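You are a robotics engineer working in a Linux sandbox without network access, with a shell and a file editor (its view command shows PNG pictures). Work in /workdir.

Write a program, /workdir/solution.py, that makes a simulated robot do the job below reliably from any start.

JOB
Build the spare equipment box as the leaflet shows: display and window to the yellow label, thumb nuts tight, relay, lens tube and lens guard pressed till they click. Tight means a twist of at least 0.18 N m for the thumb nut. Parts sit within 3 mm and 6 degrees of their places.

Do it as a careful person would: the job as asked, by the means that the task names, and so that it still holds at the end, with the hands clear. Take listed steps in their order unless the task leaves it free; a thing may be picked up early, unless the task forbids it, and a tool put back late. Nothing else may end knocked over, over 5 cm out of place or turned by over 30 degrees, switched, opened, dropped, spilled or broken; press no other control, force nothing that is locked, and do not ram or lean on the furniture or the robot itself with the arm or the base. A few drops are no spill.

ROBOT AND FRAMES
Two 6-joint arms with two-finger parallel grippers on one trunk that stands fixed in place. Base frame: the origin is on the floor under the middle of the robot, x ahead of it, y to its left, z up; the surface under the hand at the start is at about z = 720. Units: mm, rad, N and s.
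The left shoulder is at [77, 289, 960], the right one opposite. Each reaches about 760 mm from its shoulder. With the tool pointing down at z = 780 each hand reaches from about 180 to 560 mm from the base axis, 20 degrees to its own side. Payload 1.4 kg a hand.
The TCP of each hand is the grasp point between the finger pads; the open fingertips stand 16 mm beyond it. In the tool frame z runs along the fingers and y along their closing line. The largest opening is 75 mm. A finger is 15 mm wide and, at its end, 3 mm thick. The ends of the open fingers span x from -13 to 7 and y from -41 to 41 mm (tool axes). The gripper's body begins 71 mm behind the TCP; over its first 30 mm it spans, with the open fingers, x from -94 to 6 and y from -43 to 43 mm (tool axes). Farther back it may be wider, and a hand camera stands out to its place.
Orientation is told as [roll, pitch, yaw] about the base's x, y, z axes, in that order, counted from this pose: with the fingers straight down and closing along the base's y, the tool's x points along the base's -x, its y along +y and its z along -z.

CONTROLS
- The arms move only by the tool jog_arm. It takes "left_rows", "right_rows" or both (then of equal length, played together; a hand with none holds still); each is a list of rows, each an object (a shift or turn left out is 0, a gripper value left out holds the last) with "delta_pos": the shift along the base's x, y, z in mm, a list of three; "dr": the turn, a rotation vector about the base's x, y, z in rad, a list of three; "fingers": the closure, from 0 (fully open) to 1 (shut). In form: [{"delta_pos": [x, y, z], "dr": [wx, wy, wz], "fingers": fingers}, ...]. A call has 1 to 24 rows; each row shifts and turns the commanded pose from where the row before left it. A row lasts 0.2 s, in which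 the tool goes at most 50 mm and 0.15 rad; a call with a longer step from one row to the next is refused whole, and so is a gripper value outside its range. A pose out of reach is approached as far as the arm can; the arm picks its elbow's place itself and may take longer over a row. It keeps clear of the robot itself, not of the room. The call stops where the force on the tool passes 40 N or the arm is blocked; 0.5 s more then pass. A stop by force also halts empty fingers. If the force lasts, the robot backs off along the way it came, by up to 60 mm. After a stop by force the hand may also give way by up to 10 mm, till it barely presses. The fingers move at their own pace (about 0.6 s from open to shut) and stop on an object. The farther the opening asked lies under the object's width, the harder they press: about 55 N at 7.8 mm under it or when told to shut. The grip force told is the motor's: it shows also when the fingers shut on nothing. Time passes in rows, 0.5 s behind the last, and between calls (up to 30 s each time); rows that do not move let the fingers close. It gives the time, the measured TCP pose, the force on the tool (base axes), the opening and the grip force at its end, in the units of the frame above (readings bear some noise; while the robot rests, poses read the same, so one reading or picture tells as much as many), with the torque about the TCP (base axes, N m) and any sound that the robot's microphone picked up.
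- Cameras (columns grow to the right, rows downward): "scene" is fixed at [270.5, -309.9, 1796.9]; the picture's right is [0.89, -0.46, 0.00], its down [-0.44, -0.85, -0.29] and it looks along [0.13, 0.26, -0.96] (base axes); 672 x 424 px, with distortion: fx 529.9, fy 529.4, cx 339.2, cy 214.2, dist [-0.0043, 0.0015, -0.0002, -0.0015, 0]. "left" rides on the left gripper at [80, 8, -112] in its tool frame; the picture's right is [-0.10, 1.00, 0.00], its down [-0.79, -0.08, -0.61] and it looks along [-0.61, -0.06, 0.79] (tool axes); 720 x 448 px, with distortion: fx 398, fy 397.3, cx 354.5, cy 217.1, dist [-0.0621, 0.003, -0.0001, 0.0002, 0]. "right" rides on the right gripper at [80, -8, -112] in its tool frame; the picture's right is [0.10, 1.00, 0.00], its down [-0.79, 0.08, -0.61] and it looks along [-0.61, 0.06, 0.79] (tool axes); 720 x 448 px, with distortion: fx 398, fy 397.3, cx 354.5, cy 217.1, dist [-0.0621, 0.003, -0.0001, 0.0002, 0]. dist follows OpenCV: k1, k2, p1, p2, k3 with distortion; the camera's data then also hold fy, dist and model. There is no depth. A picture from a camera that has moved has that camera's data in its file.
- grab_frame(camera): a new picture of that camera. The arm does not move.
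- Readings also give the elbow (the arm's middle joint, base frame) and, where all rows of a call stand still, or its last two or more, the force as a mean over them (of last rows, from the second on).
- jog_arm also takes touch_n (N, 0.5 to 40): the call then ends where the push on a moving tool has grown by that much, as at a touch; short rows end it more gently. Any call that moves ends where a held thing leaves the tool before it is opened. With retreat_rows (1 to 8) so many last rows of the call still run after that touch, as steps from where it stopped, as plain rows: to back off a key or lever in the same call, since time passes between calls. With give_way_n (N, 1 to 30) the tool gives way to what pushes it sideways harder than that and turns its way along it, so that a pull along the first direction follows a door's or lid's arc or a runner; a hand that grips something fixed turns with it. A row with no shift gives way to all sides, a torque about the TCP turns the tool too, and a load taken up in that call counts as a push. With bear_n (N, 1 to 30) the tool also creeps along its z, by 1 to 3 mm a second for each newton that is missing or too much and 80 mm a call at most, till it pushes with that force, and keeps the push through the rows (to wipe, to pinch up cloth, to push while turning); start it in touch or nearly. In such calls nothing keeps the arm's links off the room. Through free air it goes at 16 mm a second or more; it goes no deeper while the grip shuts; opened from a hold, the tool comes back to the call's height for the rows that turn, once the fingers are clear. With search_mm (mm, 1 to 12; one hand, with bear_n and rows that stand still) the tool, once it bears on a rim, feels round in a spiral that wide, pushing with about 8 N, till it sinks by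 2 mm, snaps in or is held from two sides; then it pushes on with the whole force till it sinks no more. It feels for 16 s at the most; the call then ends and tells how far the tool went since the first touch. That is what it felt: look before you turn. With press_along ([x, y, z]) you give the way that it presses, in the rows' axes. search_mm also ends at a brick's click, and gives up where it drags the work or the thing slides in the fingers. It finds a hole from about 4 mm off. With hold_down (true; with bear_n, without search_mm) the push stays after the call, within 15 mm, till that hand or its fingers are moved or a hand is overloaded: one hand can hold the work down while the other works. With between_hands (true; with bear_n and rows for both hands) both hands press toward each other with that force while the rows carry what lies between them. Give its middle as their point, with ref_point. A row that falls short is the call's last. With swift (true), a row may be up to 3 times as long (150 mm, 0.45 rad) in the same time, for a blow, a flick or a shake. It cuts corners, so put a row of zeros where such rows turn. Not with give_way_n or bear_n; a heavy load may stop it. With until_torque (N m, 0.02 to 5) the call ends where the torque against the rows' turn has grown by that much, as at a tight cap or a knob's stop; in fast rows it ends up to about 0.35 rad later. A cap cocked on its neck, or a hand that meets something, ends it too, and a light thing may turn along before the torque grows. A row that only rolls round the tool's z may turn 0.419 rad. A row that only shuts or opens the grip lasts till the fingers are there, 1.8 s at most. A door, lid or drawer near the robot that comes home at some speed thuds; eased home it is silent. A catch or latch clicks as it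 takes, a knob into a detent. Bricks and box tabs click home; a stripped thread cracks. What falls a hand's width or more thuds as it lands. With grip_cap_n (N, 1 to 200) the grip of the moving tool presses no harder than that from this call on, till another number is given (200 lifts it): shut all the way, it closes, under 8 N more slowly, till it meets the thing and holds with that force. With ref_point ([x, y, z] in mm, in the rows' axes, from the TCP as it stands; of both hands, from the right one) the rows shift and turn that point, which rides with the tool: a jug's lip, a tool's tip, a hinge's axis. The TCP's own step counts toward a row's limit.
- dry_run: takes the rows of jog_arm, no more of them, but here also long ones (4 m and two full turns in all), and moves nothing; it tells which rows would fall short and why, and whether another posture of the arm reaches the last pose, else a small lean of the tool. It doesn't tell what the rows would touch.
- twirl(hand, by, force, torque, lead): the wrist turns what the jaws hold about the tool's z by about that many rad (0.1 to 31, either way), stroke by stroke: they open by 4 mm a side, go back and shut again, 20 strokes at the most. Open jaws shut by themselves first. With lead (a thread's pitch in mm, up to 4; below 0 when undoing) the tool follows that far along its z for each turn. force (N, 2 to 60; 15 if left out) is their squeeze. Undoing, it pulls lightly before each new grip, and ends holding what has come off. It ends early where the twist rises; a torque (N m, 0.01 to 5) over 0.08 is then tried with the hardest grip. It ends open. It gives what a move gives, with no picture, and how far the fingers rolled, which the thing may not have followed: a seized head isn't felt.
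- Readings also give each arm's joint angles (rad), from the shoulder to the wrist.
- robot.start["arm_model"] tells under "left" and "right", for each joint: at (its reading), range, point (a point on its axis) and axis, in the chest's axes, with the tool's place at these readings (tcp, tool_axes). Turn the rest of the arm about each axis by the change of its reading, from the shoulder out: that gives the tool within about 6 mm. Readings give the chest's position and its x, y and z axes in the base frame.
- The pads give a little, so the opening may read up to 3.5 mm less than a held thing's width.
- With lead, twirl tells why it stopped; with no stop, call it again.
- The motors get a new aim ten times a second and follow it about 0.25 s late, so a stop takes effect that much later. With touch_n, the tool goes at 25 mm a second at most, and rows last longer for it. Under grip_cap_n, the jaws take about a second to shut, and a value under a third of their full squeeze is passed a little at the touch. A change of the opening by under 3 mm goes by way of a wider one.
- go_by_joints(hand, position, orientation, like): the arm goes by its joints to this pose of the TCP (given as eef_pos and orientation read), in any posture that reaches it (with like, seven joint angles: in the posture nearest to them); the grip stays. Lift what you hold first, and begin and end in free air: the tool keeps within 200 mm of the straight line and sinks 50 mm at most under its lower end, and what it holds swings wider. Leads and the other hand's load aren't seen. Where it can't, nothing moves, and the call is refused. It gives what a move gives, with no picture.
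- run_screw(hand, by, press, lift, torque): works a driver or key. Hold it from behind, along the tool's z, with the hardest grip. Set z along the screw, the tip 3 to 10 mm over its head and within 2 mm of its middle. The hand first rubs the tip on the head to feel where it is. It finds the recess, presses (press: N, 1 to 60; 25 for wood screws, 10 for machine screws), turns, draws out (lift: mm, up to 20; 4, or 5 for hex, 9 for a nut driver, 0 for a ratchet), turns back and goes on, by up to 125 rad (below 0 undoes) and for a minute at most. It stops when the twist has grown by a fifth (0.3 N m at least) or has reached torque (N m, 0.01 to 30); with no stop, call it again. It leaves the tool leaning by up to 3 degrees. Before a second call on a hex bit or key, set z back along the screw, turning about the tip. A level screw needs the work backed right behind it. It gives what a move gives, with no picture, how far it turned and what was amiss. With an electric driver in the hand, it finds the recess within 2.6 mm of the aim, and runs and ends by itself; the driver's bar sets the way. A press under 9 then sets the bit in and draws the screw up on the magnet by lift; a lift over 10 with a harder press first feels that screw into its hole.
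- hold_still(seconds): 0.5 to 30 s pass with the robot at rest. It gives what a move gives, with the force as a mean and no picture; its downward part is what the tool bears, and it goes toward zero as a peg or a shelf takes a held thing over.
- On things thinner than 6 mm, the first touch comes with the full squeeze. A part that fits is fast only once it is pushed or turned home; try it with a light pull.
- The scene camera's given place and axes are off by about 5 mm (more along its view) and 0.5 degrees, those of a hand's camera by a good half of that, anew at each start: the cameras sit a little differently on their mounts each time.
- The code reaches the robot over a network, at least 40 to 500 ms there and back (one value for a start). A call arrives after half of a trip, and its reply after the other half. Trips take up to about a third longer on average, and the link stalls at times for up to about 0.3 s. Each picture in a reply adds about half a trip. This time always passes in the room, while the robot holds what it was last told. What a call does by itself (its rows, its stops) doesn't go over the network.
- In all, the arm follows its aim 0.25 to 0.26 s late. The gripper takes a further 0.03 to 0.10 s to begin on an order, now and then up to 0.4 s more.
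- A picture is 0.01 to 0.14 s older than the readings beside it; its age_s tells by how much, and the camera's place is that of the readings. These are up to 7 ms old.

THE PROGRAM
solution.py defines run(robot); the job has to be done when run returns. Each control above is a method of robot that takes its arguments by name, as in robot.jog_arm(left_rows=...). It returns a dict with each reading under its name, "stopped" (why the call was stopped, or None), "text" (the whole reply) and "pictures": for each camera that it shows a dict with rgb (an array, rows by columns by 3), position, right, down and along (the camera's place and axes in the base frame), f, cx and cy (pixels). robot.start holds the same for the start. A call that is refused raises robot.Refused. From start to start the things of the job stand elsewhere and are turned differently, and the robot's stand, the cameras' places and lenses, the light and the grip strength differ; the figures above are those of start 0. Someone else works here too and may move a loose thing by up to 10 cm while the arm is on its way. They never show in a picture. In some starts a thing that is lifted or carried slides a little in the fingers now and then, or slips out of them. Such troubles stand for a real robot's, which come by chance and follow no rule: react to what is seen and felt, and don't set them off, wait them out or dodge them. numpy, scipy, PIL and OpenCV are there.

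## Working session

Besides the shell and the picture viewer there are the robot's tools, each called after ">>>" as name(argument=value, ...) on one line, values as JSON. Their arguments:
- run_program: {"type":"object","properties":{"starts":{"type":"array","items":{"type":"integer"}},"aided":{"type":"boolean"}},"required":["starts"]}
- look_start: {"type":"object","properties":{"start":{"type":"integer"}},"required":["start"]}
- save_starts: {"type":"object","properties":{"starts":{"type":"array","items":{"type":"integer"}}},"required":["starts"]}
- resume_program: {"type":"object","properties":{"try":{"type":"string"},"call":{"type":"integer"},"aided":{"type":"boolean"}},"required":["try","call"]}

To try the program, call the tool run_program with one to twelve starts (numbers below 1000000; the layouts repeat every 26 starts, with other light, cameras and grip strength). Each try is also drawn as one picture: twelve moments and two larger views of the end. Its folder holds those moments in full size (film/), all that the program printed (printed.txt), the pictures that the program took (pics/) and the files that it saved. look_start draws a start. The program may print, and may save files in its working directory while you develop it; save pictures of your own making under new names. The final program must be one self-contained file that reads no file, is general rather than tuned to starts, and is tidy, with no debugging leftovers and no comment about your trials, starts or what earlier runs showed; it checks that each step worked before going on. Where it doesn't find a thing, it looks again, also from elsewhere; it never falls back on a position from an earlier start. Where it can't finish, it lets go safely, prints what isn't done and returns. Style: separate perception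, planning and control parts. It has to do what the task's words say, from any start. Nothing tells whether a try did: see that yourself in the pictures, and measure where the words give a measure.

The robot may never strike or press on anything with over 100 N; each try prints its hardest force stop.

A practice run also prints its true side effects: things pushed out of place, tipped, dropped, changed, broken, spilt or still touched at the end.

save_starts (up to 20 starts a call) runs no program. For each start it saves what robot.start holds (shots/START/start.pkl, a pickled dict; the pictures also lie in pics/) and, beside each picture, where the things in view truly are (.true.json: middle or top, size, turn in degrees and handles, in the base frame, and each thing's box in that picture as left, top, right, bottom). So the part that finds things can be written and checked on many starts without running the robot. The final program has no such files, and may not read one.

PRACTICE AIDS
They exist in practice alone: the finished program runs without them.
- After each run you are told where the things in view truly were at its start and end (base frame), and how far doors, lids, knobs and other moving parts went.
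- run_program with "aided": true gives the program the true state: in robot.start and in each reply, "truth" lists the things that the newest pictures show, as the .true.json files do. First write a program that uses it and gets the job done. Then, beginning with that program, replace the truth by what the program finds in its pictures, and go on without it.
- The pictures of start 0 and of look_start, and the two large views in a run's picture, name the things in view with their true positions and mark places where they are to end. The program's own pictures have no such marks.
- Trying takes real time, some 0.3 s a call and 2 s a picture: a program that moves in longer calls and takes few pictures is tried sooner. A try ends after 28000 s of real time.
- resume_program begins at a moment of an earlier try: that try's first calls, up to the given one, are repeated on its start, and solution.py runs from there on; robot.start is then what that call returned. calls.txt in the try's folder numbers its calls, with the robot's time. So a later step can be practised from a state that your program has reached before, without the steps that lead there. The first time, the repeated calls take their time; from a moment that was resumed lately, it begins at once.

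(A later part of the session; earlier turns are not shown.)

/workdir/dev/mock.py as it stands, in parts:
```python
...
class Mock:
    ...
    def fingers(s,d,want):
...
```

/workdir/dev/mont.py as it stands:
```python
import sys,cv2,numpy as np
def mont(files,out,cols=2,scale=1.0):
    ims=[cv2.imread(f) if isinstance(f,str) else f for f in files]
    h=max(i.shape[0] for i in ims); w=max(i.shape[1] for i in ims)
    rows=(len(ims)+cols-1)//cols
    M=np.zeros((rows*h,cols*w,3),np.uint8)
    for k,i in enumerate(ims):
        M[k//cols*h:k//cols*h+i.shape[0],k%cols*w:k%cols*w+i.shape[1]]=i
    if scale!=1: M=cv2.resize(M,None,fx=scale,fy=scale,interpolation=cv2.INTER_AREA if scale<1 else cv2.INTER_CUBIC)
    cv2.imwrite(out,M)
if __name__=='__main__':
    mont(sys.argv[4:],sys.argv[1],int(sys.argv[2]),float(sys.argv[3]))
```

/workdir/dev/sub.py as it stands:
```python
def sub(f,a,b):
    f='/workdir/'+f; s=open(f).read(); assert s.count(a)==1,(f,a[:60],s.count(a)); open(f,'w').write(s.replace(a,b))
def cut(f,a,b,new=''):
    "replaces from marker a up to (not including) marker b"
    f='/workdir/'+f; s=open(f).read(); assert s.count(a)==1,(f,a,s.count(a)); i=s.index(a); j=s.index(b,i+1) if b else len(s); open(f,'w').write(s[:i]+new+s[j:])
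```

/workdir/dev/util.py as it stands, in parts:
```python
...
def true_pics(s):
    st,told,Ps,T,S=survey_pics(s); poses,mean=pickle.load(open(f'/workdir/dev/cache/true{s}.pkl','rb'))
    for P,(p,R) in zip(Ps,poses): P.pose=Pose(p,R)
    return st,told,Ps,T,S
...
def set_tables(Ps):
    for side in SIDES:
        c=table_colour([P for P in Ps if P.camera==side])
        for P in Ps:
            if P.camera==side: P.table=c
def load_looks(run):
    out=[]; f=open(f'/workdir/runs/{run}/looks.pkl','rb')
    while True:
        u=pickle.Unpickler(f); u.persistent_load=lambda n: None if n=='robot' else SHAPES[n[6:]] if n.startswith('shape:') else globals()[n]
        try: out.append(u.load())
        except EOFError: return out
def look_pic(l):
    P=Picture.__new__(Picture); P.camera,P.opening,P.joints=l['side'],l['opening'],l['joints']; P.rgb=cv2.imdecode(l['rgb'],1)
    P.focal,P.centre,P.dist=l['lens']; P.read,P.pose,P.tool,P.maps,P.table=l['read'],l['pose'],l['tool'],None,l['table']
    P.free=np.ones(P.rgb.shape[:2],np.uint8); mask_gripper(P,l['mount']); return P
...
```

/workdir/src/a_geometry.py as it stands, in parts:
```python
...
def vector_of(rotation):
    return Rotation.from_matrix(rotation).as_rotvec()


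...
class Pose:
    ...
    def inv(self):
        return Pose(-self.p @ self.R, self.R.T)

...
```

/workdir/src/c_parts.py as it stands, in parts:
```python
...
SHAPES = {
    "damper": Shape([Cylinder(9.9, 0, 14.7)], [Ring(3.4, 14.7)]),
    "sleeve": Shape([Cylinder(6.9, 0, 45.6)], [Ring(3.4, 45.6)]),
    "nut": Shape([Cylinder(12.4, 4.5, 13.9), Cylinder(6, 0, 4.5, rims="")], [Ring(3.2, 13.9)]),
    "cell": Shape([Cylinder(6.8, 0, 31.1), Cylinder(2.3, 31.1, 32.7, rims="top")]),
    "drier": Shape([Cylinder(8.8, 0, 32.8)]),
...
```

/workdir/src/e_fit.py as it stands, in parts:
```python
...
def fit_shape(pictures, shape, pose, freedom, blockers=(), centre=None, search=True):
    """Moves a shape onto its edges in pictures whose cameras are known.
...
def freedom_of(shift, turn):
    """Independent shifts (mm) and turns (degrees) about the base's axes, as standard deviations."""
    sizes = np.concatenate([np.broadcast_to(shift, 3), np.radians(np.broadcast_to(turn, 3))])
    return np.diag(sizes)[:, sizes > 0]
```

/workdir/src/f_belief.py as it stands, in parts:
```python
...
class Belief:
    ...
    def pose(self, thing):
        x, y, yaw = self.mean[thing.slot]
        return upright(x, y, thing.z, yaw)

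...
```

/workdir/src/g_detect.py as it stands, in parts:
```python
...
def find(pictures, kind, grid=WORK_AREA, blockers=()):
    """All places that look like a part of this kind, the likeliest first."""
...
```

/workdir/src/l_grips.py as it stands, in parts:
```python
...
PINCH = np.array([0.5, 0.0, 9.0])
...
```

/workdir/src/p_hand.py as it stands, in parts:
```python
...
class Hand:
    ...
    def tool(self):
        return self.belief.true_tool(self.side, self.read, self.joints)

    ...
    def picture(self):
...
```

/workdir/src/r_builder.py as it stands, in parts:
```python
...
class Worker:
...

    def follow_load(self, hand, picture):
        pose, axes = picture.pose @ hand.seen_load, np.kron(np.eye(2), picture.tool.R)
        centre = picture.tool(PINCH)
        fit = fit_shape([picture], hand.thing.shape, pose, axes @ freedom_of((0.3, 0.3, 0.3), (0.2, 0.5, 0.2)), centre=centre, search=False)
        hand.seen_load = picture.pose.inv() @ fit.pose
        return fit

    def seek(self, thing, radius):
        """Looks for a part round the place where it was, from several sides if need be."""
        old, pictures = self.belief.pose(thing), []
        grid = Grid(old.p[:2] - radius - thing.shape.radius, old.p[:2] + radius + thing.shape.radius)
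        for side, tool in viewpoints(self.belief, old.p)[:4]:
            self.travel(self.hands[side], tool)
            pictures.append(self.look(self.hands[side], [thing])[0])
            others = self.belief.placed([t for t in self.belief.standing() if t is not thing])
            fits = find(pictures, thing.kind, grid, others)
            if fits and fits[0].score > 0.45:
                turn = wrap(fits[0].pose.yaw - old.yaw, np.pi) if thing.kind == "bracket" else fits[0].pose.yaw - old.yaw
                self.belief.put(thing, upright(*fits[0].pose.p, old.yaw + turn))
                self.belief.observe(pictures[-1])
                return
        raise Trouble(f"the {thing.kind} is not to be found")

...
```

View /tmp/a.png

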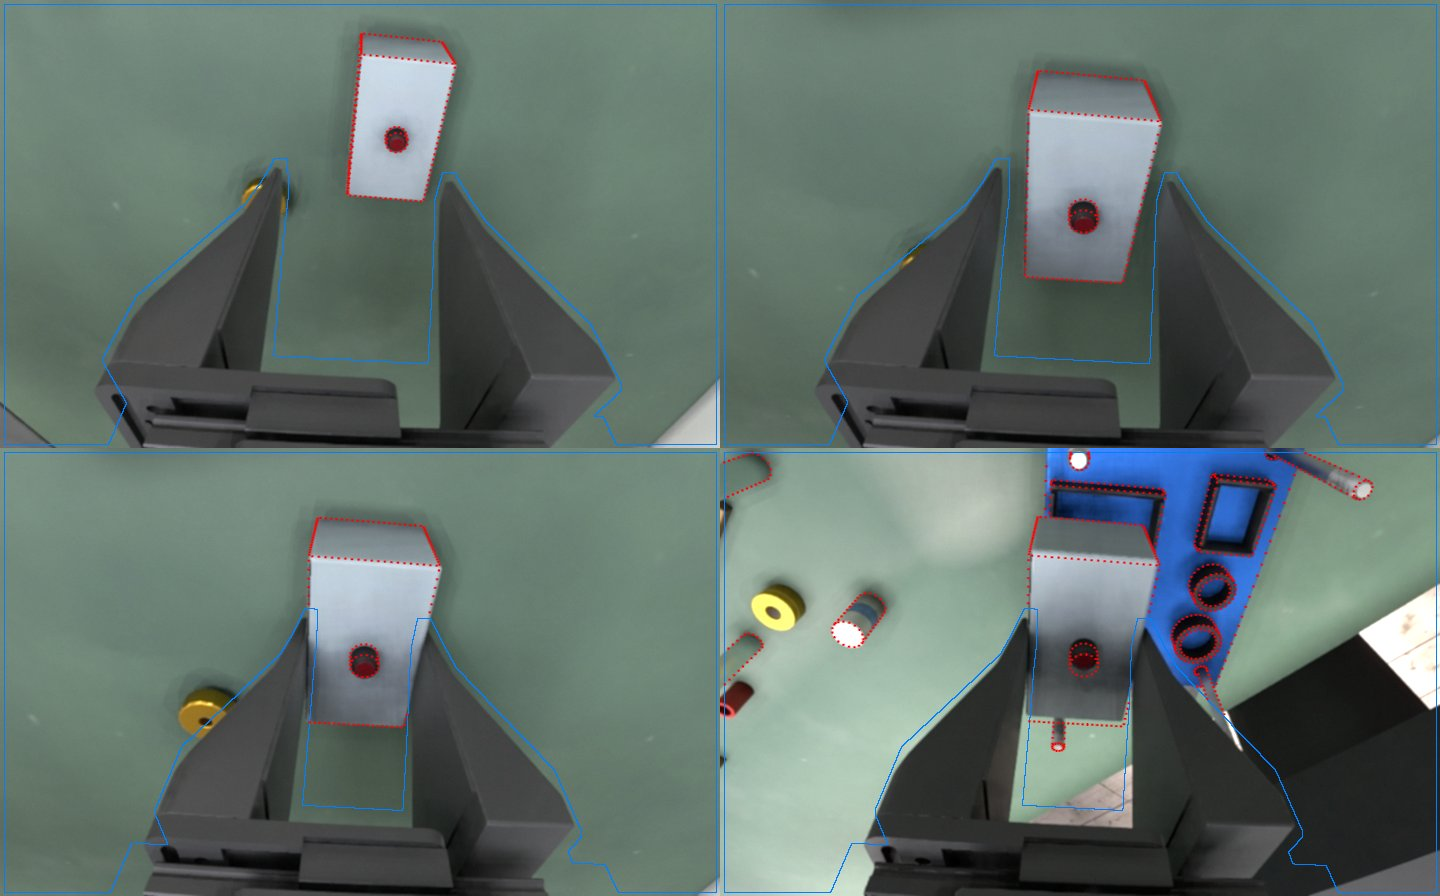

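```bash
cd /workdir && cat src/e_fit.py src/g_detect.py dev/cheat.py
```

```text
# ======================================================================================
# Perception: fitting shapes to edges
# ======================================================================================

DIRECTIONS = 8
EDGE_STAGES = {"rough": (5, (2.5, 2, 1.5, 1.2, 1, 0.8)), "fine": (2.5, (1, 0.8, 0.7, 0.7))}


def mask_gripper(picture, mount, margin=3):
    """Marks what the hand's own fingers and body cover. mount: the camera in the tool's frame."""
    free = np.ones_like(picture.free)
    body = np.array([(x, y, z) for x in (8, -94) for y in (-45, 45) for z in (-74, -85)], float)
    rack = np.array([(x, y, z) for x in (8, -94) for y in (-38, 38) for z in (-64, -75)], float)
    for piece in [*finger_pieces(picture.opening), body, rack]:
        corners = picture.pixels(mount.inv()(piece))
        cv2.fillConvexPoly(free, cv2.convexHull(np.round(corners).astype(np.int32)), 0)
    free[[0, -1]] = free[:, [0, -1]] = 0
    picture.free = cv2.erode(free, np.ones((2 * margin + 1,) * 2, np.uint8))


def edge_layers(rgb, free):
    """For each of some directions, how clearly an edge with that normal shows at each pixel (0 to 255)."""
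    image = cv2.GaussianBlur(rgb.astype(np.float32), (0, 0), 0.8)
    gx, gy = cv2.Sobel(image, -1, 1, 0, scale=1 / 8), cv2.Sobel(image, -1, 0, 1, scale=1 / 8)
    third = np.full((1, 3), 1 / 3)
    xx, xy, yy = (cv2.transform(a * b, third) for a, b in ((gx, gx), (gx, gy), (gy, gy)))
    floor = (1.0 + 0.012 * cv2.transform(image, third) + 0.5 * cv2.blur(np.sqrt(xx + yy), (15, 15))) ** 2
    for a in np.arange(DIRECTIONS, dtype=np.float32) * np.float32(np.pi / DIRECTIONS):
        across = xx * np.cos(a) ** 2 + xy * np.sin(2 * a) + yy * np.sin(a) ** 2
        clear = np.maximum(5 * across - 4 * (xx + yy), 0)
        yield (255 * clear / (clear + floor)).astype(np.uint8) * free


def layer_of(normals):
    return np.round(np.arctan2(normals[..., 1], normals[..., 0]) / np.pi * DIRECTIONS).astype(int) % DIRECTIONS


def edge_maps(picture):
    """The picture's edge layers, once nearly sharp and once spread by some pixels."""
    if picture.maps is None:
        layers = list(edge_layers(picture.rgb, picture.free))
        picture.maps = [np.array([cv2.blur(cv2.dilate(m, np.ones((n, n), np.uint8)), (wide, wide)) for m in layers])
                        for n, wide in ((1, 3), (5, 5))]
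    return picture.maps


@dataclass
class Edges:
    """Edge points of placed shapes as one picture should show them."""
    points: np.ndarray
    pixels: np.ndarray
    normals: np.ndarray
    group: np.ndarray

    def __len__(self):
        return len(self.points)


def visible(picture, points, blockers):
    """Which points the picture shows, given the shapes that stand in the way."""
    eye, local = picture.pose.p, picture.pose.inv()(points)
    keep, rays = picture.shows(picture.pixels(local)) & (local[:, 2] > 30), unit(points - eye)
    for shape, pose in blockers:
        middle = pose(shape.middle) - eye
        near = keep & (middle @ middle - (rays @ middle) ** 2 < shape.reach ** 2)
        if near.any():
            back = pose.inv()
            keep[near] = ~shape.hides(back(eye), back(points[near]))
    return keep


def expected_edges(picture, placed, blockers=(), spacing=4.0):
    """placed and blockers are lists of (shape, pose); both hide edges, only the first gives some."""
    eye, points, ways, groups = picture.pose.p, [], [], []
    for number, (shape, pose) in enumerate(placed):
        local_eye = pose.inv()(eye)
        p, way, group = shape.edges(local_eye, spacing * norm(local_eye - shape.middle) / picture.focal[0])
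        points.append(pose(p))
        ways.append(way @ pose.R.T)
        groups.append(group + 1000 * number)
    points, ways, groups = np.vstack(points), np.vstack(ways), np.concatenate(groups)
    keep = visible(picture, points, [*placed, *blockers])
    points, pixels = points[keep], picture.project(points[keep])
    along = unit(picture.project(points + 0.3 * ways[keep]) - pixels)
    return Edges(points, pixels, along[:, ::-1] * (1, -1), groups[keep])


def pixel_rates(picture, points, centre):
    """How the pixels of points move with a twist of them about centre: an array n x 2 x 6."""
    base = picture.project(points)
    shift = np.stack([(picture.project(points + 0.05 * e) - base) / 0.05 for e in np.eye(3)], -1)
    return np.concatenate([shift, np.cross((points - centre)[:, None], shift)], -1)


def edge_support(picture, pixels, normals, slack):
    """The clearness (0 to 1) of edges at pixels (... x n x 2); with slack, within some pixels of them."""
    maps = edge_maps(picture)[int(slack)]
    u = np.clip(pixels[..., 0] + 0.5, 0, maps.shape[2] - 1).astype(np.int32)
    v = np.clip(pixels[..., 1] + 0.5, 0, maps.shape[1] - 1).astype(np.int32)
    return maps.ravel()[(layer_of(normals) * maps.shape[1] + v) * maps.shape[2] + u] / np.float32(255)


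def edge_candidates(picture, edges, reach, most=4):
    """Looks along each normal. Gives the offsets of the clearest steps in colour and their weights."""
    offsets = np.arange(-reach - 1.5, reach + 1.6, 0.5)
    normal = edges.normals[:, None, None]
    grid = (edges.pixels[:, None, None] + offsets[:, None, None] * normal
            + np.array([-1.2, 0, 1.2])[:, None] * normal[..., ::-1] * (1, -1))
    profile = picture.colours(grid).mean(2)
    step = np.sqrt(((profile[:, 3:] - profile[:, :-3]) ** 2).mean(2))
    step = (step[:, 1:] + step[:, :-1]) / 2
    floor = 2.5 + 0.03 * profile[:, 2:-2].mean(2)
    a, b, c = step[:, :-2], step[:, 1:-1], step[:, 2:]
    strongest = cv2.dilate(step, np.ones((1, 11), np.uint8))[:, 1:-1]
    weight = (b >= a) * (b > c) * b ** 2 / (b ** 2 + floor[:, 1:-1] ** 2) * np.minimum(1.6 * b / (strongest + 1e-6), 1) ** 2
    weight = weight * picture.shows(grid[:, 3:-3, 1])
    place = offsets[3:-3] + 0.25 * (a - c) / np.minimum(a - 2 * b + c, -1e-6)
    best = np.argsort(-weight, 1)[:, :most]
    weight = np.take_along_axis(weight, best, 1)
    return np.take_along_axis(place, best, 1) * (weight > 0), weight


def settle(rates, offsets, weights, start, widths, pull):
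    """Robust least squares for rates @ x = one of each row's offsets, with a unit prior about -pull."""
    x = start
    for width in widths:
        miss = offsets - (rates @ x)[:, None]
        share = weights * np.exp(-0.5 * (miss / width) ** 2)
        pick = share.argmax(1)[:, None]
        w = np.take_along_axis(share, pick, 1)[:, 0]
        target = np.take_along_axis(offsets, pick, 1)[:, 0]
        information = (rates.T * w) @ rates / max(width, 1.0) ** 2 + np.eye(len(x))
        x = np.linalg.solve(information, (rates.T * w) @ target / max(width, 1.0) ** 2 - pull)
    return x, agreement(rates @ x, offsets, weights, widths[-1]), information


def agreement(moved, offsets, weights, width):
    return (weights * np.exp(-0.5 * ((offsets - moved[:, None]) / width) ** 2)).max(1)


@dataclass
class Fit:
    """A shape's pose as seen, the share of its edges that show there, and their number."""
    pose: Pose
    score: float = 0.0
    count: int = 0

    @property
    def weight(self):
        return self.score * self.count / (self.count + 25)


def fit_shape(pictures, shape, pose, freedom, blockers=(), centre=None, search=True):
    """Moves a shape onto its edges in pictures whose cameras are known.

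    freedom (6 x k) holds the twists about centre that are one standard deviation each."""
    centre = pose(shape.middle) if centre is None else centre
    total, fit = np.zeros(freedom.shape[1]), Fit(pose)
    for stage in ("search", "rough", "fine", "fine")[0 if search else 1:]:
        views = [(p, expected_edges(p, [(shape, fit.pose)], blockers)) for p in pictures]
        views = [(p, e, pixel_rates(p, e.points, centre + freedom[:3] @ total) @ freedom) for p, e in views if len(e) > 5]
        if not views:
            return Fit(pose)
        if stage == "search":
            total = search_edges(*max(views, key=lambda view: len(view[1])))
        else:
            reach, widths = EDGE_STAGES[stage]
            across = np.vstack([(e.normals[:, :, None] * rates).sum(1) for _, e, rates in views])
            offsets, weights = map(np.vstack, zip(*[edge_candidates(p, e, reach) for p, e, _ in views]))
            step, share, _ = settle(across, offsets, weights, 0 * total, widths, total)
            total, fit.score, fit.count = total + step, float(share.mean()), len(share)
        fit.pose = pose.moved(freedom @ total, centre)
    return fit


def search_edges(picture, edges, rates):
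    """The best of many trial moves, drawn ever closer round the best ones so far."""
    draw = np.random.default_rng(0)
    some = draw.permutation(len(edges))[:160]
    pixels, normals, rates = edges.pixels[some], edges.normals[some], rates[some]
    _, wide, ways = np.linalg.svd(rates.reshape(2 * len(some), -1) / np.sqrt(len(some)), full_matrices=False)
    k = int(min((wide > 0.8).sum(), 6))
    if norm(wide[:k]) < 1.5:
        return np.zeros(rates.shape[2])
    wide, rates = wide[:k], (rates @ ways[:k].T).reshape(-1, k).T.astype(np.float32)
    trials = np.vstack([np.zeros(k), 1.3 * draw.normal(size=(int(np.clip(25 * norm(wide) ** 1.5, 150, 4000)), k))])
    for slack, radius in ((True, 3.0), (True, 1.5), (False, 0.8), (False, 0)):
        moved = pixels.astype(np.float32) + (trials.astype(np.float32) @ rates).reshape(len(trials), -1, 2)
        value = edge_support(picture, moved, normals, slack).mean(1) - 0.004 * (trials ** 2).sum(1)
        best = trials[np.argsort(-value)[:8]]
        trials = np.vstack([best, best.repeat(30, 0) + draw.normal(size=(240, k)) * np.minimum(radius / wide, 0.6)])
    return best[0] @ ways[:k]


def freedom_of(shift, turn):
    """Independent shifts (mm) and turns (degrees) about the base's axes, as standard deviations."""
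    sizes = np.concatenate([np.broadcast_to(shift, 3), np.radians(np.broadcast_to(turn, 3))])
    return np.diag(sizes)[:, sizes > 0]


# ======================================================================================
# Perception: finding parts by colour and outline
# ======================================================================================

# Colours are told against the table's: log(red / green), log(blue / green), log(brightness).
ANY = 9.0
TONES = {
    "black": ((-0.1, 0.35), (-0.1, 0.3), (-ANY, -0.95)),
    "charcoal": ((0.03, 0.35), (0.0, 0.25), (-ANY, -0.25)),
    "grey": ((0.0, 0.25), (0.02, 0.22), (-0.35, ANY)),
    "white": ((-0.02, 0.3), (-0.05, 0.22), (0.1, ANY)),
    "yellow": ((0.05, 0.55), (-ANY, -0.28), (-ANY, ANY)),
    "orange": ((0.5, 1.15), (-ANY, -0.18), (-ANY, ANY)),
    "red": ((0.55, ANY), (-0.3, 0.3), (-ANY, ANY)),
    "green": ((-ANY, -0.22), (-ANY, -0.22), (-ANY, ANY)),
    "slate": ((-0.32, -0.02), (0.14, 0.45), (-1.1, ANY)),
    "blue": ((-ANY, -0.3), (0.42, ANY), (-ANY, ANY)),
}
# Where each kind shows which colour: (colours, radius, height, on a side or on top, middle).
PAINTS = {
    "damper": [("black", 9.9, 8, "side"), ("black charcoal grey", 6.7, 14.7, "top")],
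    "sleeve": [("white", 5.2, 45.6, "top")],
    "nut": [("yellow", 8.5, 13.9, "top"), ("yellow", 12.4, 9, "side")],
    "guard": [("yellow", 8.5, 13.2, "top"), ("yellow", 12.9, 7, "side")],
    "cell": [("green", 6.8, 12, "side"), ("green", 6.8, 24, "side")],
    "drier": [("slate", 8.8, 17, "side"), ("white", 4, 32.8, "top")],
    "tube": [("red", 7.8, 13, "side"), ("red", 6.4, 23.8, "top")],
    "relay": [("orange", 6, 30.1, "top")],
    "gauge": [("grey white", 14, 35.4, "top"), ("red", 1.2, 41.5, "top")],
    "plate": [("blue", 12, 4.4, "top", GAUGE_SEAT)],
    "hood": [("grey white", 10, 49.6, "top", (40, 0)), ("grey white", 10, 49.6, "top", (-40, 0)),
             ("black charcoal", 3, 66.9, "top", (0, HOOD_HANDLE_Y))],
    "bracket": [("grey white", 28, 19.3, "top")],
}
# For the small kinds: the colours of the blob that gives one away, its radius and its height.
BLOBS = {"damper": ("black charcoal", 9, 9), "nut": ("yellow", 12, 10), "guard": ("yellow", 12, 9),
         "cell": ("green", 6.5, 17), "drier": ("slate", 5.5, 22), "tube": ("red", 7.5, 14),
         "relay": ("orange", 10, 17), "sleeve": (None, 7, 45.6)}
# For the large kinds: the height of the face whose outline gives one away.
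FACES = {"bracket": 19.3, "hood": 49.6, "plate": 4.4, "gauge": 35.4}


class Grid:
    """Square cells over a part of the table. Maps on it have a row for each y and a column for each x."""

    def __init__(self, low, high, cell=2.0):
        self.low, self.cell = np.array(low, float), cell
        self.size = tuple(int(n) for n in np.ceil((np.array(high) - self.low) / cell / 8) * 8)

    def place(self, column, row):
        return self.low + self.cell * np.stack([column, row], -1)

    def cells(self, points):
        return (points[..., :2] - self.low) / self.cell

    def points(self):
        return self.place(*np.meshgrid(*map(np.arange, self.size)))

    def pixels(self, picture, z):
        """Each cell's pixel at the level z, and whether the picture shows it."""
        coarse = self.place(*np.meshgrid(*[np.arange(-4.5, n + 8, 8) for n in self.size]))
        local = picture.pose.inv()(np.dstack([coarse, np.full(coarse.shape[:2], z)]))
        pixels = np.where(local[..., 2:] > 40, picture.pixels(local), -1e4).astype(np.float32)
        pixels = cv2.resize(pixels, None, fx=8, fy=8)[8:-8, 8:-8]
        return pixels, cv2.remap(picture.free, pixels, None, cv2.INTER_NEAREST)


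WORK_AREA = Grid((180, -720), (860, 520))


def table_colour(pictures):
    """The table's colour as one camera sees it."""
    points = Grid((260, -540), (700, 320), 16).points().reshape(-1, 2)
    points = np.column_stack([points, np.full(len(points), TABLE_Z)])
    return np.median(np.vstack([p.colours(p.project(points[visible(p, points, ())])) for p in pictures]), 0)


def tones_of(picture, rgb):
    r, g, b = np.moveaxis(np.log((rgb + np.float32(6)) / (picture.table + 6).astype(np.float32)), -1, 0)
    return r - g, b - g, (r + g + b) / 3


def likeness(tones, names):
    """How well tones match one of the named colours, from 0 to 1."""
    def one(name):
        inside = [np.minimum(tone - low, high - tone) / soft
                  for tone, (low, high), soft in zip(tones, TONES[name], (0.06, 0.06, 0.2))]
        return np.clip(np.minimum.reduce(inside) + 0.5, 0, 1)
    return np.maximum.reduce([one(name) for name in names.split()])


def paint_points(pose, eye, radius, z, face, middle=(0, 0)):
    away = pose.inv()(eye)
    a = np.arctan2(away[1], away[0]) + np.linspace(-1, 1, 9) * (0.7 if face == "side" else 2.8)
    return pose(np.column_stack([middle[0] + radius * np.cos(a), middle[1] + radius * np.sin(a), 0 * a + z]))


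def seen_tones(picture, points, blockers=()):
    return tones_of(picture, picture.colours(picture.project(points[visible(picture, points, blockers)])))


def colour_match(pictures, kind, pose, blockers=()):
    """How well the pictures show the kind's colours at this pose, from 0 to 1."""
    matches = []
    for names, *place in PAINTS[kind]:
        values = np.concatenate([likeness(seen_tones(p, paint_points(pose, p.pose.p, *place), blockers), names)
                                 for p in pictures])
        matches.append((values.sum() + 0.5) / (len(values) + 1))
    return float(np.mean(matches) + min(matches)) / 2


def ring_mean(image, cell, inner, outer):
    n = int(outer / cell + 1)
    radius = np.hypot(*np.mgrid[-n:n + 1, -n:n + 1]) * cell
    kernel = np.clip(np.minimum(outer - radius, radius - inner) / cell + 0.5, 0, 1)
    return cv2.filter2D(image, -1, (kernel / kernel.sum()).astype(np.float32))


def peaks(image, width, least, most):
    """Columns and rows of the highest local maxima."""
    rows, columns = np.nonzero((image >= cv2.dilate(image, np.ones((width, width), np.uint8))) & (image > least))
    order = np.argsort(-image[rows, columns])[:most]
    return columns[order], rows[order]


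def blob_guesses(picture, kind, grid):
    """Poses at which a small part's colour shows as a blob of about its size."""
    names, radius, z = BLOBS[kind]
    pixels, shown = grid.pixels(picture, TABLE_Z + z)
    tones = tones_of(picture, cv2.remap(picture.rgb, pixels, None, cv2.INTER_LINEAR))
    if names:
        cue = cv2.GaussianBlur(likeness(tones, names) * shown, (0, 0), 0.3 * radius / grid.cell)
        value = ring_mean(cue, grid.cell, -9, radius) - 1.2 * ring_mean(cue, grid.cell, 1.7 * radius, 2.2 * radius)
    else:
        hole, rim, outside = (ring_mean(tones[2], grid.cell, *r) for r in ((-9, 2), (4, 6.5), (8.5, 11)))
        value = 2 * (rim - np.maximum(hole, outside)) * (rim > -0.1)
    value *= shown * (np.linalg.norm(grid.points() - picture.pose.p[:2], axis=-1) < 1.8 * (picture.pose.p[2] - TABLE_Z))
    return [upright(*place) for place in grid.place(*peaks(value, 9, 0.25, COUNTS[kind] + 5))]


def face_guesses(pictures, kind, grid, most=6):
    """Poses at which the outline of a large part's face shows in the pictures taken together."""
    z, sums, weights = FACES[kind], 0.0, 0.4
    for picture in pictures:
        pixels, shown = grid.pixels(picture, TABLE_Z + z)
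        shown = cv2.erode(shown, np.ones((3, 3), np.uint8))
        layers = edge_layers(cv2.remap(picture.rgb, pixels, None, cv2.INTER_LINEAR, borderMode=cv2.BORDER_REPLICATE), shown)
        sums = sums + np.array([cv2.dilate(layer, np.ones((3, 3), np.uint8)) for layer in layers], np.float32)
        weights = weights + shown.astype(np.float32)
    layers = np.pad(sums / weights / 255, ((0, 0), (64, 64), (64, 64)))
    points, ways, _ = SHAPES[kind].edges(1e4 * UP, 9.0)
    face = np.abs(points[:, 2] - z) < 0.1
    yaws = np.linspace(-np.pi, np.pi, 2 * int(SHAPES[kind].reach * 0.6), endpoint=False)
    best, best_yaw = np.zeros(grid.size[::-1], np.float32), np.zeros(grid.size[::-1])
    for yaw in yaws:
        shifts = np.round(points[face] @ rot_z(yaw).T / grid.cell).astype(int) + 64
        value = np.zeros_like(best)
        for (column, row, _), layer in zip(shifts, layer_of(ways[face] @ rot_z(yaw + np.pi / 2).T)):
            value += layers[layer, row:row + grid.size[1], column:column + grid.size[0]]
        best_yaw[value > best] = yaw
        best = np.maximum(best, value)
    columns, rows = peaks(cv2.blur(best, (3, 3)), 11, 0.15 * face.sum(), most)
    return [upright(*place, yaw=yaw) for place, yaw in zip(grid.place(columns, rows), best_yaw[rows, columns])]


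def yaws_to_try(kind):
    return np.arange(4) * np.pi / 4 if kind == "relay" else (0, np.pi) if kind in ("plate", "hood") else (0,)


def check_guess(pictures, kind, guess, blockers=(), shift=3.0):
    """Fits a part near a guess. The fit's score also counts its colours."""
    shape = SHAPES[kind]
    pictures = [p for p in pictures if in_view(p, shape, guess)]
    freedom = freedom_of((shift, shift, 0), (0, 0, 15 if kind == "relay" else 3 if kind in FACES else 0))
    fits = [fit_shape(pictures, shape, guess @ Pose(R=rot_z(yaw)), freedom, blockers) for yaw in yaws_to_try(kind)]
    fit = max(fits, key=lambda f: f.score)
    if fit.count:
        fit.score *= colour_match(pictures, kind, fit.pose, blockers)
    return fit


def find(pictures, kind, grid=WORK_AREA, blockers=()):
    """All places that look like a part of this kind, the likeliest first."""
    if kind in FACES:
        guesses = face_guesses(pictures, kind, grid)
    else:
        guesses = [guess for picture in pictures for guess in blob_guesses(picture, kind, grid)]
        guesses = [g for n, g in enumerate(guesses) if all(norm(g.p - other.p) > 5 for other in guesses[:n])]
    fits = sorted((check_guess(pictures, kind, guess, blockers) for guess in guesses), key=lambda fit: -fit.weight)
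    return [f for n, f in enumerate(fits) if f.count and all(norm(f.pose.p - other.pose.p) > 10 for other in fits[:n])]


VIEWS0=[(0.95,230,980,0,0),(0.15,230,980,0,0),(-0.65,230,980,0,0),(-0.45,380,950,0.25,0),(-0.35,520,900,0.55,0),(0.1,520,900,0.55,0),(0.1,380,950,0.25,0),
 (0.15,420,910,0.0,1.3),(0.6,380,950,0.25,0),(0.55,520,900,0.55,0),(0.6,420,910,0.0,-1.3),(0.9,330,930,0.3,0.6)]
def stub_clutter():
    H=np.zeros(FLOOR.size[::-1],np.float32); X=FLOOR.points(); x,y=X[...,0],X[...,1]
    H[(x>470)&(x<535)&(y>110)&(y<330)]=10; H[(x>420)&(y>365)]=45; H[(x>735)&(np.abs(y)<270)]=270
    return Clutter(H,(H==0)&(x>212)&(x<800)&(y>-640)&(y<600))
def cheat_survey(W):
    B=W.belief; Ps=[]; T=[]
    for h in W.hands.values(): h.glide(h.swing(h.command,polar_tool(h.side,*PARK),FAST),0)
    for h in W.hands.values():
        for v in VIEWS0:
            h.glide(h.swing(h.command,polar_tool(h.side,*v),FAST)); Ps.append(h.picture())
            for t in D.truth:
                if t['name'] in NAMES and not any(k[0]==NAMES[t['name']] and norm(k[1].p[:2]-t['centre'][:2])<3 for k in T):
                    T.append((NAMES[t['name']],upright(t['centre'][0],t['centre'][1],t['foot_top_z'][0],np.radians(t['yaw']))))
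        h.glide(h.swing(h.command,polar_tool(h.side,*PARK),FAST)); h.parked=True
    for n,p in T: B.put([t for t in B.of_kind(n) if t.where=='lost'][0],p,shift=1,turn=1)
    cov0=B.cov.copy(); order=[8,6,10,7,11,0,9,1,3,5,4,2]; order=order+[k+12 for k in order]
    for rep in range(2):
        B.cov=cov0.copy()
        if rep: B.cov[:48,:48]*=0.5**2
        for k in order:
            P=Ps[k]; B.note_joints(P.camera,P.joints); B.observe(P)
    for side in SIDES: W.table_colours[side]=table_colour([P for P in Ps if P.camera==side])
    W.clutter=stub_clutter()
    note('survey',len(T),[np.degrees(B.errors(s)[0]) for s in SIDES],[B.errors(s)[1,:3] for s in SIDES])
```

```bash
cd /workdir && cat dev/util.py dev/lib.py dev/make.py dev/sub.py src/d_view.py
```

```text
NAMES={'stud bracket':'bracket','damper':'damper','spacer sleeve':'sleeve','carrier plate':'plate','spare gauge':'gauge','backup cell':'cell','drier cartridge':'drier','hood':'hood','thumb nut':'nut','relay':'relay','lens tube':'tube','lens guard':'guard'}
def nominal_mount(side):
    s=1 if side=='left' else -1
    right=np.array([-0.10*s,1,0]); along=np.array([-0.61,-0.06*s,0.79]); down=np.array([-0.79,-0.08*s,-0.61])
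    return Pose(CAMERA_AT[side],Rotation.from_matrix(np.array([right,down,along]).T).as_matrix())
def truth_of(L):
    T={}
    for l in L:
        for t in l['truth'] or []: T[(t['name'],tuple(t['centre']))]=t
    return [(NAMES[t['name']],upright(t['centre'][0],t['centre'][1],t['foot_top_z'][0],np.radians(t['yaw']))) for t in T.values()]
def pic_of(l):
    P=Picture(l['pic'],l['cam'],l['opening'])
    if l['cam']!='scene': mask_gripper(P,nominal_mount(l['cam']))
    return P
def draw(P,placed,z=1,blockers=(),gain=1.3,col=(0,0,255),im=None):
    if im is None:
        im=cv2.resize(cv2.convertScaleAbs(P.rgb[...,::-1].copy(),alpha=gain),None,fx=z,fy=z,interpolation=cv2.INTER_CUBIC)
    if placed:
      e=expected_edges(P,placed,blockers,spacing=3 if z>1 else 4)
      for u in e.pixels: cv2.circle(im,(int(((u[0]+.5)*z-.5)*16),int(((u[1]+.5)*z-.5)*16)),10 if z<3 else 16,col,-1,cv2.LINE_AA,4)
    return im
def true_pose(P,truth,verbose=False):
    placed=[(SHAPES[n],p) for n,p in truth if n in SHAPES]
    f=fit_edges(P,placed,P.pose.p,freedom_of(8,3.0))
    P.pose=f.move.inv()@P.pose
    f=fit_edges(P,placed,P.on_level(P.centre-[0,100],720),freedom_of(5,1.5))
    P.pose=f.move.inv()@P.pose
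    return f
def plane(P,T,o,a,b,ra,rb,s=4,gain=1.5,grid=10):
    A,B=np.meshgrid(np.arange(*ra,1/s),np.arange(*rb,1/s))
    X=T(np.array(o)+A[...,None]*np.array(a)+B[...,None]*np.array(b))
    im=cv2.convertScaleAbs(P.colours(P.project(X))[...,::-1].copy(),alpha=gain); ov=im.copy()
    for x in range(ra[0],ra[1],grid): cv2.line(ov,(int((x-ra[0])*s),0),(int((x-ra[0])*s),2000),(0,0,255) if x%50==0 else (0,255,255),1)
    for x in range(rb[0],rb[1],grid): cv2.line(ov,(0,int((x-rb[0])*s)),(2000,int((x-rb[0])*s)),(0,0,255) if x%50==0 else (0,255,255),1)
    im=cv2.addWeighted(im,0.6,ov,0.4,0)
    for x in range(ra[0],ra[1],2*grid): cv2.putText(im,str(x),(int((x-ra[0])*s),12),0,0.4,(255,0,255),1)
    for x in range(rb[0],rb[1],grid): cv2.putText(im,str(x),(0,int((x-rb[0])*s)),0,0.4,(255,0,255),1)
    return im
ex,ey,ez=np.eye(3)
def survey_log(s):
    f=sorted(glob.glob(f'/workdir/runs/01[012]_start{s}/log.pkl'))[-1]; st,L=pickle.load(open(f,'rb')); T=[]
    for l in L:
        for t in l['truth']:
            if t['name'] in NAMES and not any(k[0]==NAMES[t['name']] and norm(k[1].p[:2]-t['centre'][:2])<3 for k in T):
                T.append((NAMES[t['name']],upright(t['centre'][0],t['centre'][1],t['foot_top_z'][0],np.radians(t['yaw']))))
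    return st,L,T
def survey_pics(s):
    st,L,T=survey_log(s)
    told={sd:tool_of(sd,st).inv()@Picture(st['pictures'][sd],sd).read for sd in SIDES}
    Ps=[]
    for l in L[1:]:
        P=Picture(l['pic'],l['cam'],l['opening'],joints_of(l['cam'],l['o'])); mask_gripper(P,told[l['cam']]); Ps.append(P)
    return st,told,Ps,T,Picture(L[0]['pic'],'scene')
def true_pics(s):
    st,told,Ps,T,S=survey_pics(s); poses,mean=pickle.load(open(f'/workdir/dev/cache/true{s}.pkl','rb'))
    for P,(p,R) in zip(Ps,poses): P.pose=Pose(p,R)
    return st,told,Ps,T,S
def crop(P,X,r,out=64):
    u=P.project(X); h=r*P.focal[0]/P.pose.inv()(X)[2]
    g=np.stack(np.meshgrid(np.linspace(-h,h,out),np.linspace(-h,h,out)),-1)+u
    return P.colours(g).astype(np.uint8)[...,::-1].copy()
def set_tables(Ps):
    for side in SIDES:
        c=table_colour([P for P in Ps if P.camera==side])
        for P in Ps:
            if P.camera==side: P.table=c
def load_looks(run):
    out=[]; f=open(f'/workdir/runs/{run}/looks.pkl','rb')
    while True:
        u=pickle.Unpickler(f); u.persistent_load=lambda n: None if n=='robot' else SHAPES[n[6:]] if n.startswith('shape:') else globals()[n]
        try: out.append(u.load())
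        except EOFError: return out
def look_pic(l):
    P=Picture.__new__(Picture); P.camera,P.opening,P.joints=l['side'],l['opening'],l['joints']; P.rgb=cv2.imdecode(l['rgb'],1)
    P.focal,P.centre,P.dist=l['lens']; P.read,P.pose,P.tool,P.maps,P.table=l['read'],l['pose'],l['tool'],None,l['table']
    P.free=np.ones(P.rgb.shape[:2],np.uint8); mask_gripper(P,l['mount']); return P
def load_ck(path):
    import zlib,io
    u=pickle.Unpickler(io.BytesIO(zlib.decompress(open(path,'rb').read()))); u.persistent_load=lambda n: None if n=='robot' else SHAPES[n[6:]] if n.startswith('shape:') else globals()[n]
    return u.load()[0]
import glob,pickle,sys,os
os.environ['OPENBLAS_NUM_THREADS']='1'
sys.path.insert(0,'/workdir/dev')
for _f in sorted(glob.glob('/workdir/src/*.py')): exec(compile(open(_f).read(),_f,'exec'))
from mont import mont
np.set_printoptions(precision=2,suppress=True,linewidth=170)
exec(open('/workdir/dev/util.py').read())
import sys,glob,base64
# make.py [experiment.py] [checkpoint]
code=''.join(open(f).read() for f in sorted(glob.glob('/workdir/src/*.py')))
if len(sys.argv)>1:
    code+='\nRESUME='+(repr(base64.b64encode(open(sys.argv[2],'rb').read()).decode()) if len(sys.argv)>2 else 'None')+'\n'
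    code+=open('/workdir/dev/harness.py').read()+open('/workdir/dev/cheat.py').read()+open(sys.argv[1]).read()
open('/workdir/solution.py','w').write(code.rstrip()+'\n'); compile(code,'solution.py','exec')
def sub(f,a,b):
    f='/workdir/'+f; s=open(f).read(); assert s.count(a)==1,(f,a[:60],s.count(a)); open(f,'w').write(s.replace(a,b))
def cut(f,a,b,new=''):
    "replaces from marker a up to (not including) marker b"
    f='/workdir/'+f; s=open(f).read(); assert s.count(a)==1,(f,a,s.count(a)); i=s.index(a); j=s.index(b,i+1) if b else len(s); open(f,'w').write(s[:i]+new+s[j:])
# ======================================================================================
# Perception: pictures
# ======================================================================================

class Picture:
    """One picture with its lens. `read` is the camera's pose as the robot tells it."""

    def __init__(self, data, camera, opening=None, joints=None):
        self.camera, self.opening, self.joints = camera, opening, joints
        self.rgb = np.ascontiguousarray(data["rgb"], np.uint8)
        self.focal = np.array([data["f"], data.get("fy", data["f"])], float)
        self.centre = np.array([data["cx"], data["cy"]], float)
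        self.dist = np.array(data.get("dist", np.zeros(5)), float)
        axes = np.array([data["right"], data["down"], data["along"]], float).T
        self.read = Pose(data["position"], Rotation.from_matrix(axes).as_matrix())
        self.pose, self.tool, self.maps = self.read, None, None
        self.free = np.ones(self.rgb.shape[:2], np.uint8)

    def pixels(self, local):
        """Points of the camera's frame to pixels."""
        depth = np.maximum(local[..., 2], 1.0)
        x, y = local[..., 0] / depth, local[..., 1] / depth
        r2 = np.minimum(x * x + y * y, 2.5)
        k1, k2, p1, p2, k3 = self.dist
        radial = 1 + r2 * (k1 + r2 * (k2 + r2 * k3))
        bent = np.stack([x * radial + 2 * p1 * x * y + p2 * (r2 + 2 * x * x),
                         y * radial + p1 * (r2 + 2 * y * y) + 2 * p2 * x * y], -1)
        return bent * self.focal + self.centre

    def rays(self, pixels):
        """Pixels to directions in the camera's frame."""
        flat = (np.asarray(pixels, float) - self.centre) / self.focal
        ray = np.concatenate([flat, np.ones_like(flat[..., :1])], -1) * 100
        for _ in range(6):
            ray[..., :2] += (pixels - self.pixels(ray)) / self.focal * 100
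        return unit(ray)

    def project(self, points):
        return self.pixels(self.pose.inv()(points))

    def on_level(self, pixels, z):
        """Where the rays of these pixels meet the level z."""
        way = self.rays(pixels) @ self.pose.R.T
        return self.pose.p + way * ((z - self.pose.p[2]) / np.minimum(way[..., 2:], -1e-3))

    def shows(self, pixels):
        """Whether pixels lie in the picture and clear of the gripper."""
        return sample(self.free, pixels, cv2.INTER_NEAREST, cv2.BORDER_CONSTANT) > 0

    def colours(self, pixels):
        return sample(self.rgb, pixels).astype(np.float32)


def sample(image, pixels, way=cv2.INTER_LINEAR, border=cv2.BORDER_REPLICATE):
    shape = pixels.shape[:-1]
    count = int(np.prod(shape))
    grid = np.zeros(((count // 1024 + 1) * 1024, 2), np.float32)
    grid[:count] = np.clip(pixels.reshape(-1, 2), -1e4, 1e4)
    out = cv2.remap(image, grid.reshape(-1, 1024, 2), None, way, borderMode=border)
    return out.reshape((-1,) + image.shape[2:])[:count].reshape(shape + image.shape[2:])
```

```bash
cd /workdir && ls runs/021_start28/ck dev/cache | head -80 | tr '\n' ' '; cat > dev/t14.py <<'E'
exec(open('/workdir/dev/lib.py').read())
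import time
st,told,Ps,T,S=true_pics(28); set_tables(Ps)
print([(n,p.p[:2]) for n,p in T if n in('relay','tube','guard','nut')])
for kind in ('relay','tube','guard','nut'):
    t=time.time(); f=find(Ps,kind); print(kind,[(x.pose.p[:2],round(np.degrees(x.pose.yaw)),round(x.score,2),x.count) for x in f[:6]],time.time()-t)
E
python dev/t14.py
```

```text
dev/cache: cam26.pkl cam27.pkl cam28.pkl cam29.pkl cam30.pkl cam31.pkl cam32.pkl cam33.pkl cam34.pkl cam35.pkl cam36.pkl cam37.pkl cam38.pkl cam39.pkl cam40.pkl cam41.pkl cam42.pkl cam43.pkl cam44.pkl cam45.pkl cam46.pkl cam47.pkl cam48.pkl cam49.pkl cam50.pkl cam51.pkl k3.npy true26.pkl true27.pkl true28.pkl true29.pkl true30.pkl true31.pkl true32.pkl true33.pkl true34.pkl true35.pkl true36.pkl true37.pkl true38.pkl true39.pkl true40.pkl true41.pkl true42.pkl true43.pkl true44.pkl true45.pkl true46.pkl true47.pkl true48.pkl true49.pkl true50.pkl true51.pkl  runs/021_start28/ck: 0185_1damper.z 0208_2damper.z 0231_3damper.z 0254_4damper.z 0302_5plate.z 0333_6gauge.z [('nut', array([410.,  -9.])), ('nut', array([ 435., -159.])), ('nut', array([ 431., -108.])), ('nut', array([ 523., -412.])), ('relay', array([ 282., -181.])), ('tube', array([436., 291.]))]
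relay [(array([ 282.33, -181.41]), 12, 0.6, 259), (array([462.24, 391.19]), 83, 0.04, 206)] 5.285065174102783
tube [(array([435.98, 290.71]), 0, 0.75, 211), (array([778.46,  80.49]), 0, 0.0, 492), (array([ 609.95, -356.93]), 0, 0.0, 364)] 1.868468999862671
guard [(array([440.16, 187.75]), 0, 0.88, 375), (array([ 522.75, -412.94]), 0, 0.48, 339), (array([410.59,  -9.59]), 0, 0.41, 422), (array([ 430.96, -108.78]), 0, 0.41, 455), (array([ 435.27, -159.6 ]), 0, 0.36, 455), (array([469.61, 391.21]), 0, 0.12, 255)] 8.846746683120728
nut [(array([ 430.62, -107.94]), 0, 0.73, 430), (array([ 435.15, -158.87]), 0, 0.72, 437), (array([410.27,  -8.84]), 0, 0.72, 396), (array([ 522.55, -412.72]), 0, 0.68, 319), (array([439.93, 187.56]), 0, 0.49, 353), (array([471.05, 399.33]), 0, 0.17, 245)] 9.183321237564087
```

```bash
cd /workdir && cat > /tmp/ed.py <<'E'
exec(open('/workdir/dev/sub.py').read())
cut('src/r_builder.py','    def follow_load(self','    def seek(','''    def follow_load(self, hand, picture):
        """Fits the held part anew. It mostly stays put, but it may have slid down and swung in the fingers."""
        pose, axes = picture.pose @ hand.seen_load, np.kron(np.eye(2), picture.tool.R)
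        shape, centre = hand.thing.shape, picture.tool(PINCH)
        fit = fit_shape([picture], shape, pose, axes @ freedom_of((0.3, 0.3, 0.3), (0.2, 0.5, 0.2)), centre=centre, search=False)
        slid = fit_shape([picture], shape, pose, axes @ freedom_of((1.2, 0.4, 4.5), (0.3, 2.5, 0.3)), centre=centre)
        if slid.score > fit.score + 0.08:
            fit = slid
        hand.seen_load = picture.pose.inv() @ fit.pose
        return fit

''')
E
python /tmp/ed.py; cat > dev/t15.py <<'E'
exec(open('/workdir/dev/lib.py').read())
L=load_looks(sys.argv[1]); prev=None
for l in L:
    if l['held'] and prev is not None:
        P=look_pic(l); shape=SHAPES[l['held'][0]]
        seen=prev['held'][1] if prev['held'] else l['held'][1]
        pose,axes,centre=P.pose@seen,np.kron(np.eye(2),P.tool.R),P.tool(PINCH)
        a=fit_shape([P], shape, pose, axes @ freedom_of((0.3, 0.3, 0.3), (0.2, 0.5, 0.2)), centre=centre, search=False)
        b=fit_shape([P], shape, pose, axes @ freedom_of((1.2, 0.4, 4.5), (0.3, 2.5, 0.3)), centre=centre)
        print(l['call'],l['held'][0],f'{a.score:.2f} {b.score:.2f} {a.count}',P.tool.R.T@(a.pose.p-pose.p),P.tool.R.T@(b.pose.p-pose.p),np.degrees(P.tool.R.T@vector_of(b.pose.R@pose.R.T)))
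    prev=l
E
python dev/t15.py 021_start28
```

```text
165 damper 0.75 0.77 46 [ 0.08  0.03 -0.06] [ 0.46  0.07 -0.49] [-0.01  1.11  0.  ]
167 damper 0.73 0.76 46 [ 0.08  0.01 -0.06] [ 0.45  0.06 -0.46] [-0.02  1.08  0.  ]
169 damper 0.74 0.76 46 [ 0.06  0.02 -0.05] [ 0.36  0.06 -0.38] [-0.02  0.82  0.  ]
172 damper 0.76 0.77 46 [ 0.06  0.01 -0.05] [ 0.34  0.05 -0.41] [-0.02  0.64  0.  ]
174 damper 0.76 0.76 46 [ 0.05  0.01 -0.04] [ 0.29  0.03 -0.36] [-0.02  0.49  0.  ]
177 damper 0.76 0.76 46 [ 0.04  0.01 -0.04] [ 0.27  0.03 -0.33] [-0.02  0.39  0.  ]
179 damper 0.76 0.77 46 [ 0.04  0.01 -0.03] [ 0.22  0.03 -0.31] [-0.02  0.18  0.  ]
182 damper 0.70 0.70 46 [ 0.05  0.07 -0.01] [ 0.19  0.08 -0.22] [ 0.01  0.17 -0.  ]
198 damper 0.62 0.66 47 [0.02 0.02 0.01] [0.05 0.01 0.18] [-0.01  1.34  0.  ]
200 damper 0.64 0.68 47 [0.06 0.01 0.  ] [ 0.17 -0.03  0.05] [ 0.01  1.38 -0.  ]
202 damper 0.67 0.70 47 [ 0.02 -0.01 -0.01] [ 0.07 -0.02  0.11] [ 0.01  1.22 -0.  ]
205 damper 0.61 0.63 47 [0.09 0.05 0.  ] [0.24 0.03 0.01] [-0.01  1.28  0.  ]
221 damper 0.72 0.76 45 [ 0.07  0.01 -0.05] [ 0.39  0.09 -0.35] [ 0.    1.34 -0.  ]
223 damper 0.73 0.77 45 [ 0.06  0.07 -0.06] [ 0.38  0.13 -0.39] [ 0.01  1.1  -0.  ]
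225 damper 0.72 0.75 45 [ 0.05  0.01 -0.05] [ 0.33  0.05 -0.34] [ 0.01  0.96 -0.  ]
228 damper 0.73 0.75 45 [ 0.06 -0.01 -0.03] [ 0.28  0.   -0.33] [-0.01  0.46  0.  ]
244 damper 0.73 0.76 44 [0.02 0.03 0.04] [-0.15  0.04  0.47] [ 0.01  0.88 -0.  ]
246 damper 0.69 0.72 44 [0.04 0.01 0.04] [-0.09  0.05  0.41] [ 0.02  0.93 -0.  ]
248 damper 0.67 0.70 44 [-0.    0.03  0.03] [-0.18  0.06  0.45] [ 0.02  0.76 -0.  ]
251 damper 0.62 0.64 44 [ 0.03 -0.02 -0.  ] [ 0.03 -0.02  0.11] [ 0.02  0.55 -0.  ]
268 plate 0.76 0.76 438 [ 0.01  0.01 -0.01] [ 0.01  0.01 -0.02] [-0.04  0.01 -0.01]
284 plate 0.77 0.77 424 [-0.03 -0.02  0.06] [-0.05 -0.03  0.08] [ 0.12 -0.04  0.03]
286 plate 0.77 0.77 425 [-0.04 -0.03  0.06] [-0.05 -0.03  0.09] [ 0.14 -0.04  0.04]
288 plate 0.77 0.77 425 [-0.02 -0.    0.04] [-0.03 -0.01  0.05] [ 0.1  -0.03  0.03]
291 plate 0.76 0.76 425 [-0.   -0.02  0.03] [-0.01 -0.03  0.04] [0.07 0.1  0.02]
293 plate 0.76 0.76 425 [ 0.02 -0.   -0.02] [ 0.02 -0.   -0.02] [0.03 0.05 0.  ]
296 plate 0.76 0.76 425 [ 0.01  0.   -0.04] [ 0.02  0.   -0.05] [-0.05  0.06 -0.03]
299 plate 0.71 0.71 425 [ 0.02  0.02 -0.02] [ 0.01  0.01 -0.01] [0.06 0.   0.03]
316 gauge 0.34 0.69 173 [-0.18 -0.1   0.37] [-1.37  0.12  4.03] [ 0.15 -1.66  0.31]
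318 gauge 0.42 0.66 172 [-0.02 -0.24  0.15] [-1.42  0.11  4.07] [-0.02 -1.75 -0.01]
320 gauge 0.40 0.68 172 [-0.52  0.14 -0.45] [ 0.26 -0.11  2.53] [ 0.23 -0.65  0.01]
323 gauge 0.41 0.67 172 [ 0.    0.02 -0.08] [ 0.79 -0.16  3.  ] [ 0.22  0.09 -0.01]
325 gauge 0.42 0.70 172 [ 0.09 -0.03 -0.53] [ 0.99 -0.19  3.06] [0.23 0.71 0.02]
328 gauge 0.53 0.69 174 [-0.32  0.01  0.62] [ 0.92 -0.14  3.58] [ 0.23  1.2  -0.01]
330 gauge 0.50 0.69 174 [ 0.13  0.09 -0.34] [ 1.67 -0.11  2.88] [ 0.29  3.53 -0.  ]
```

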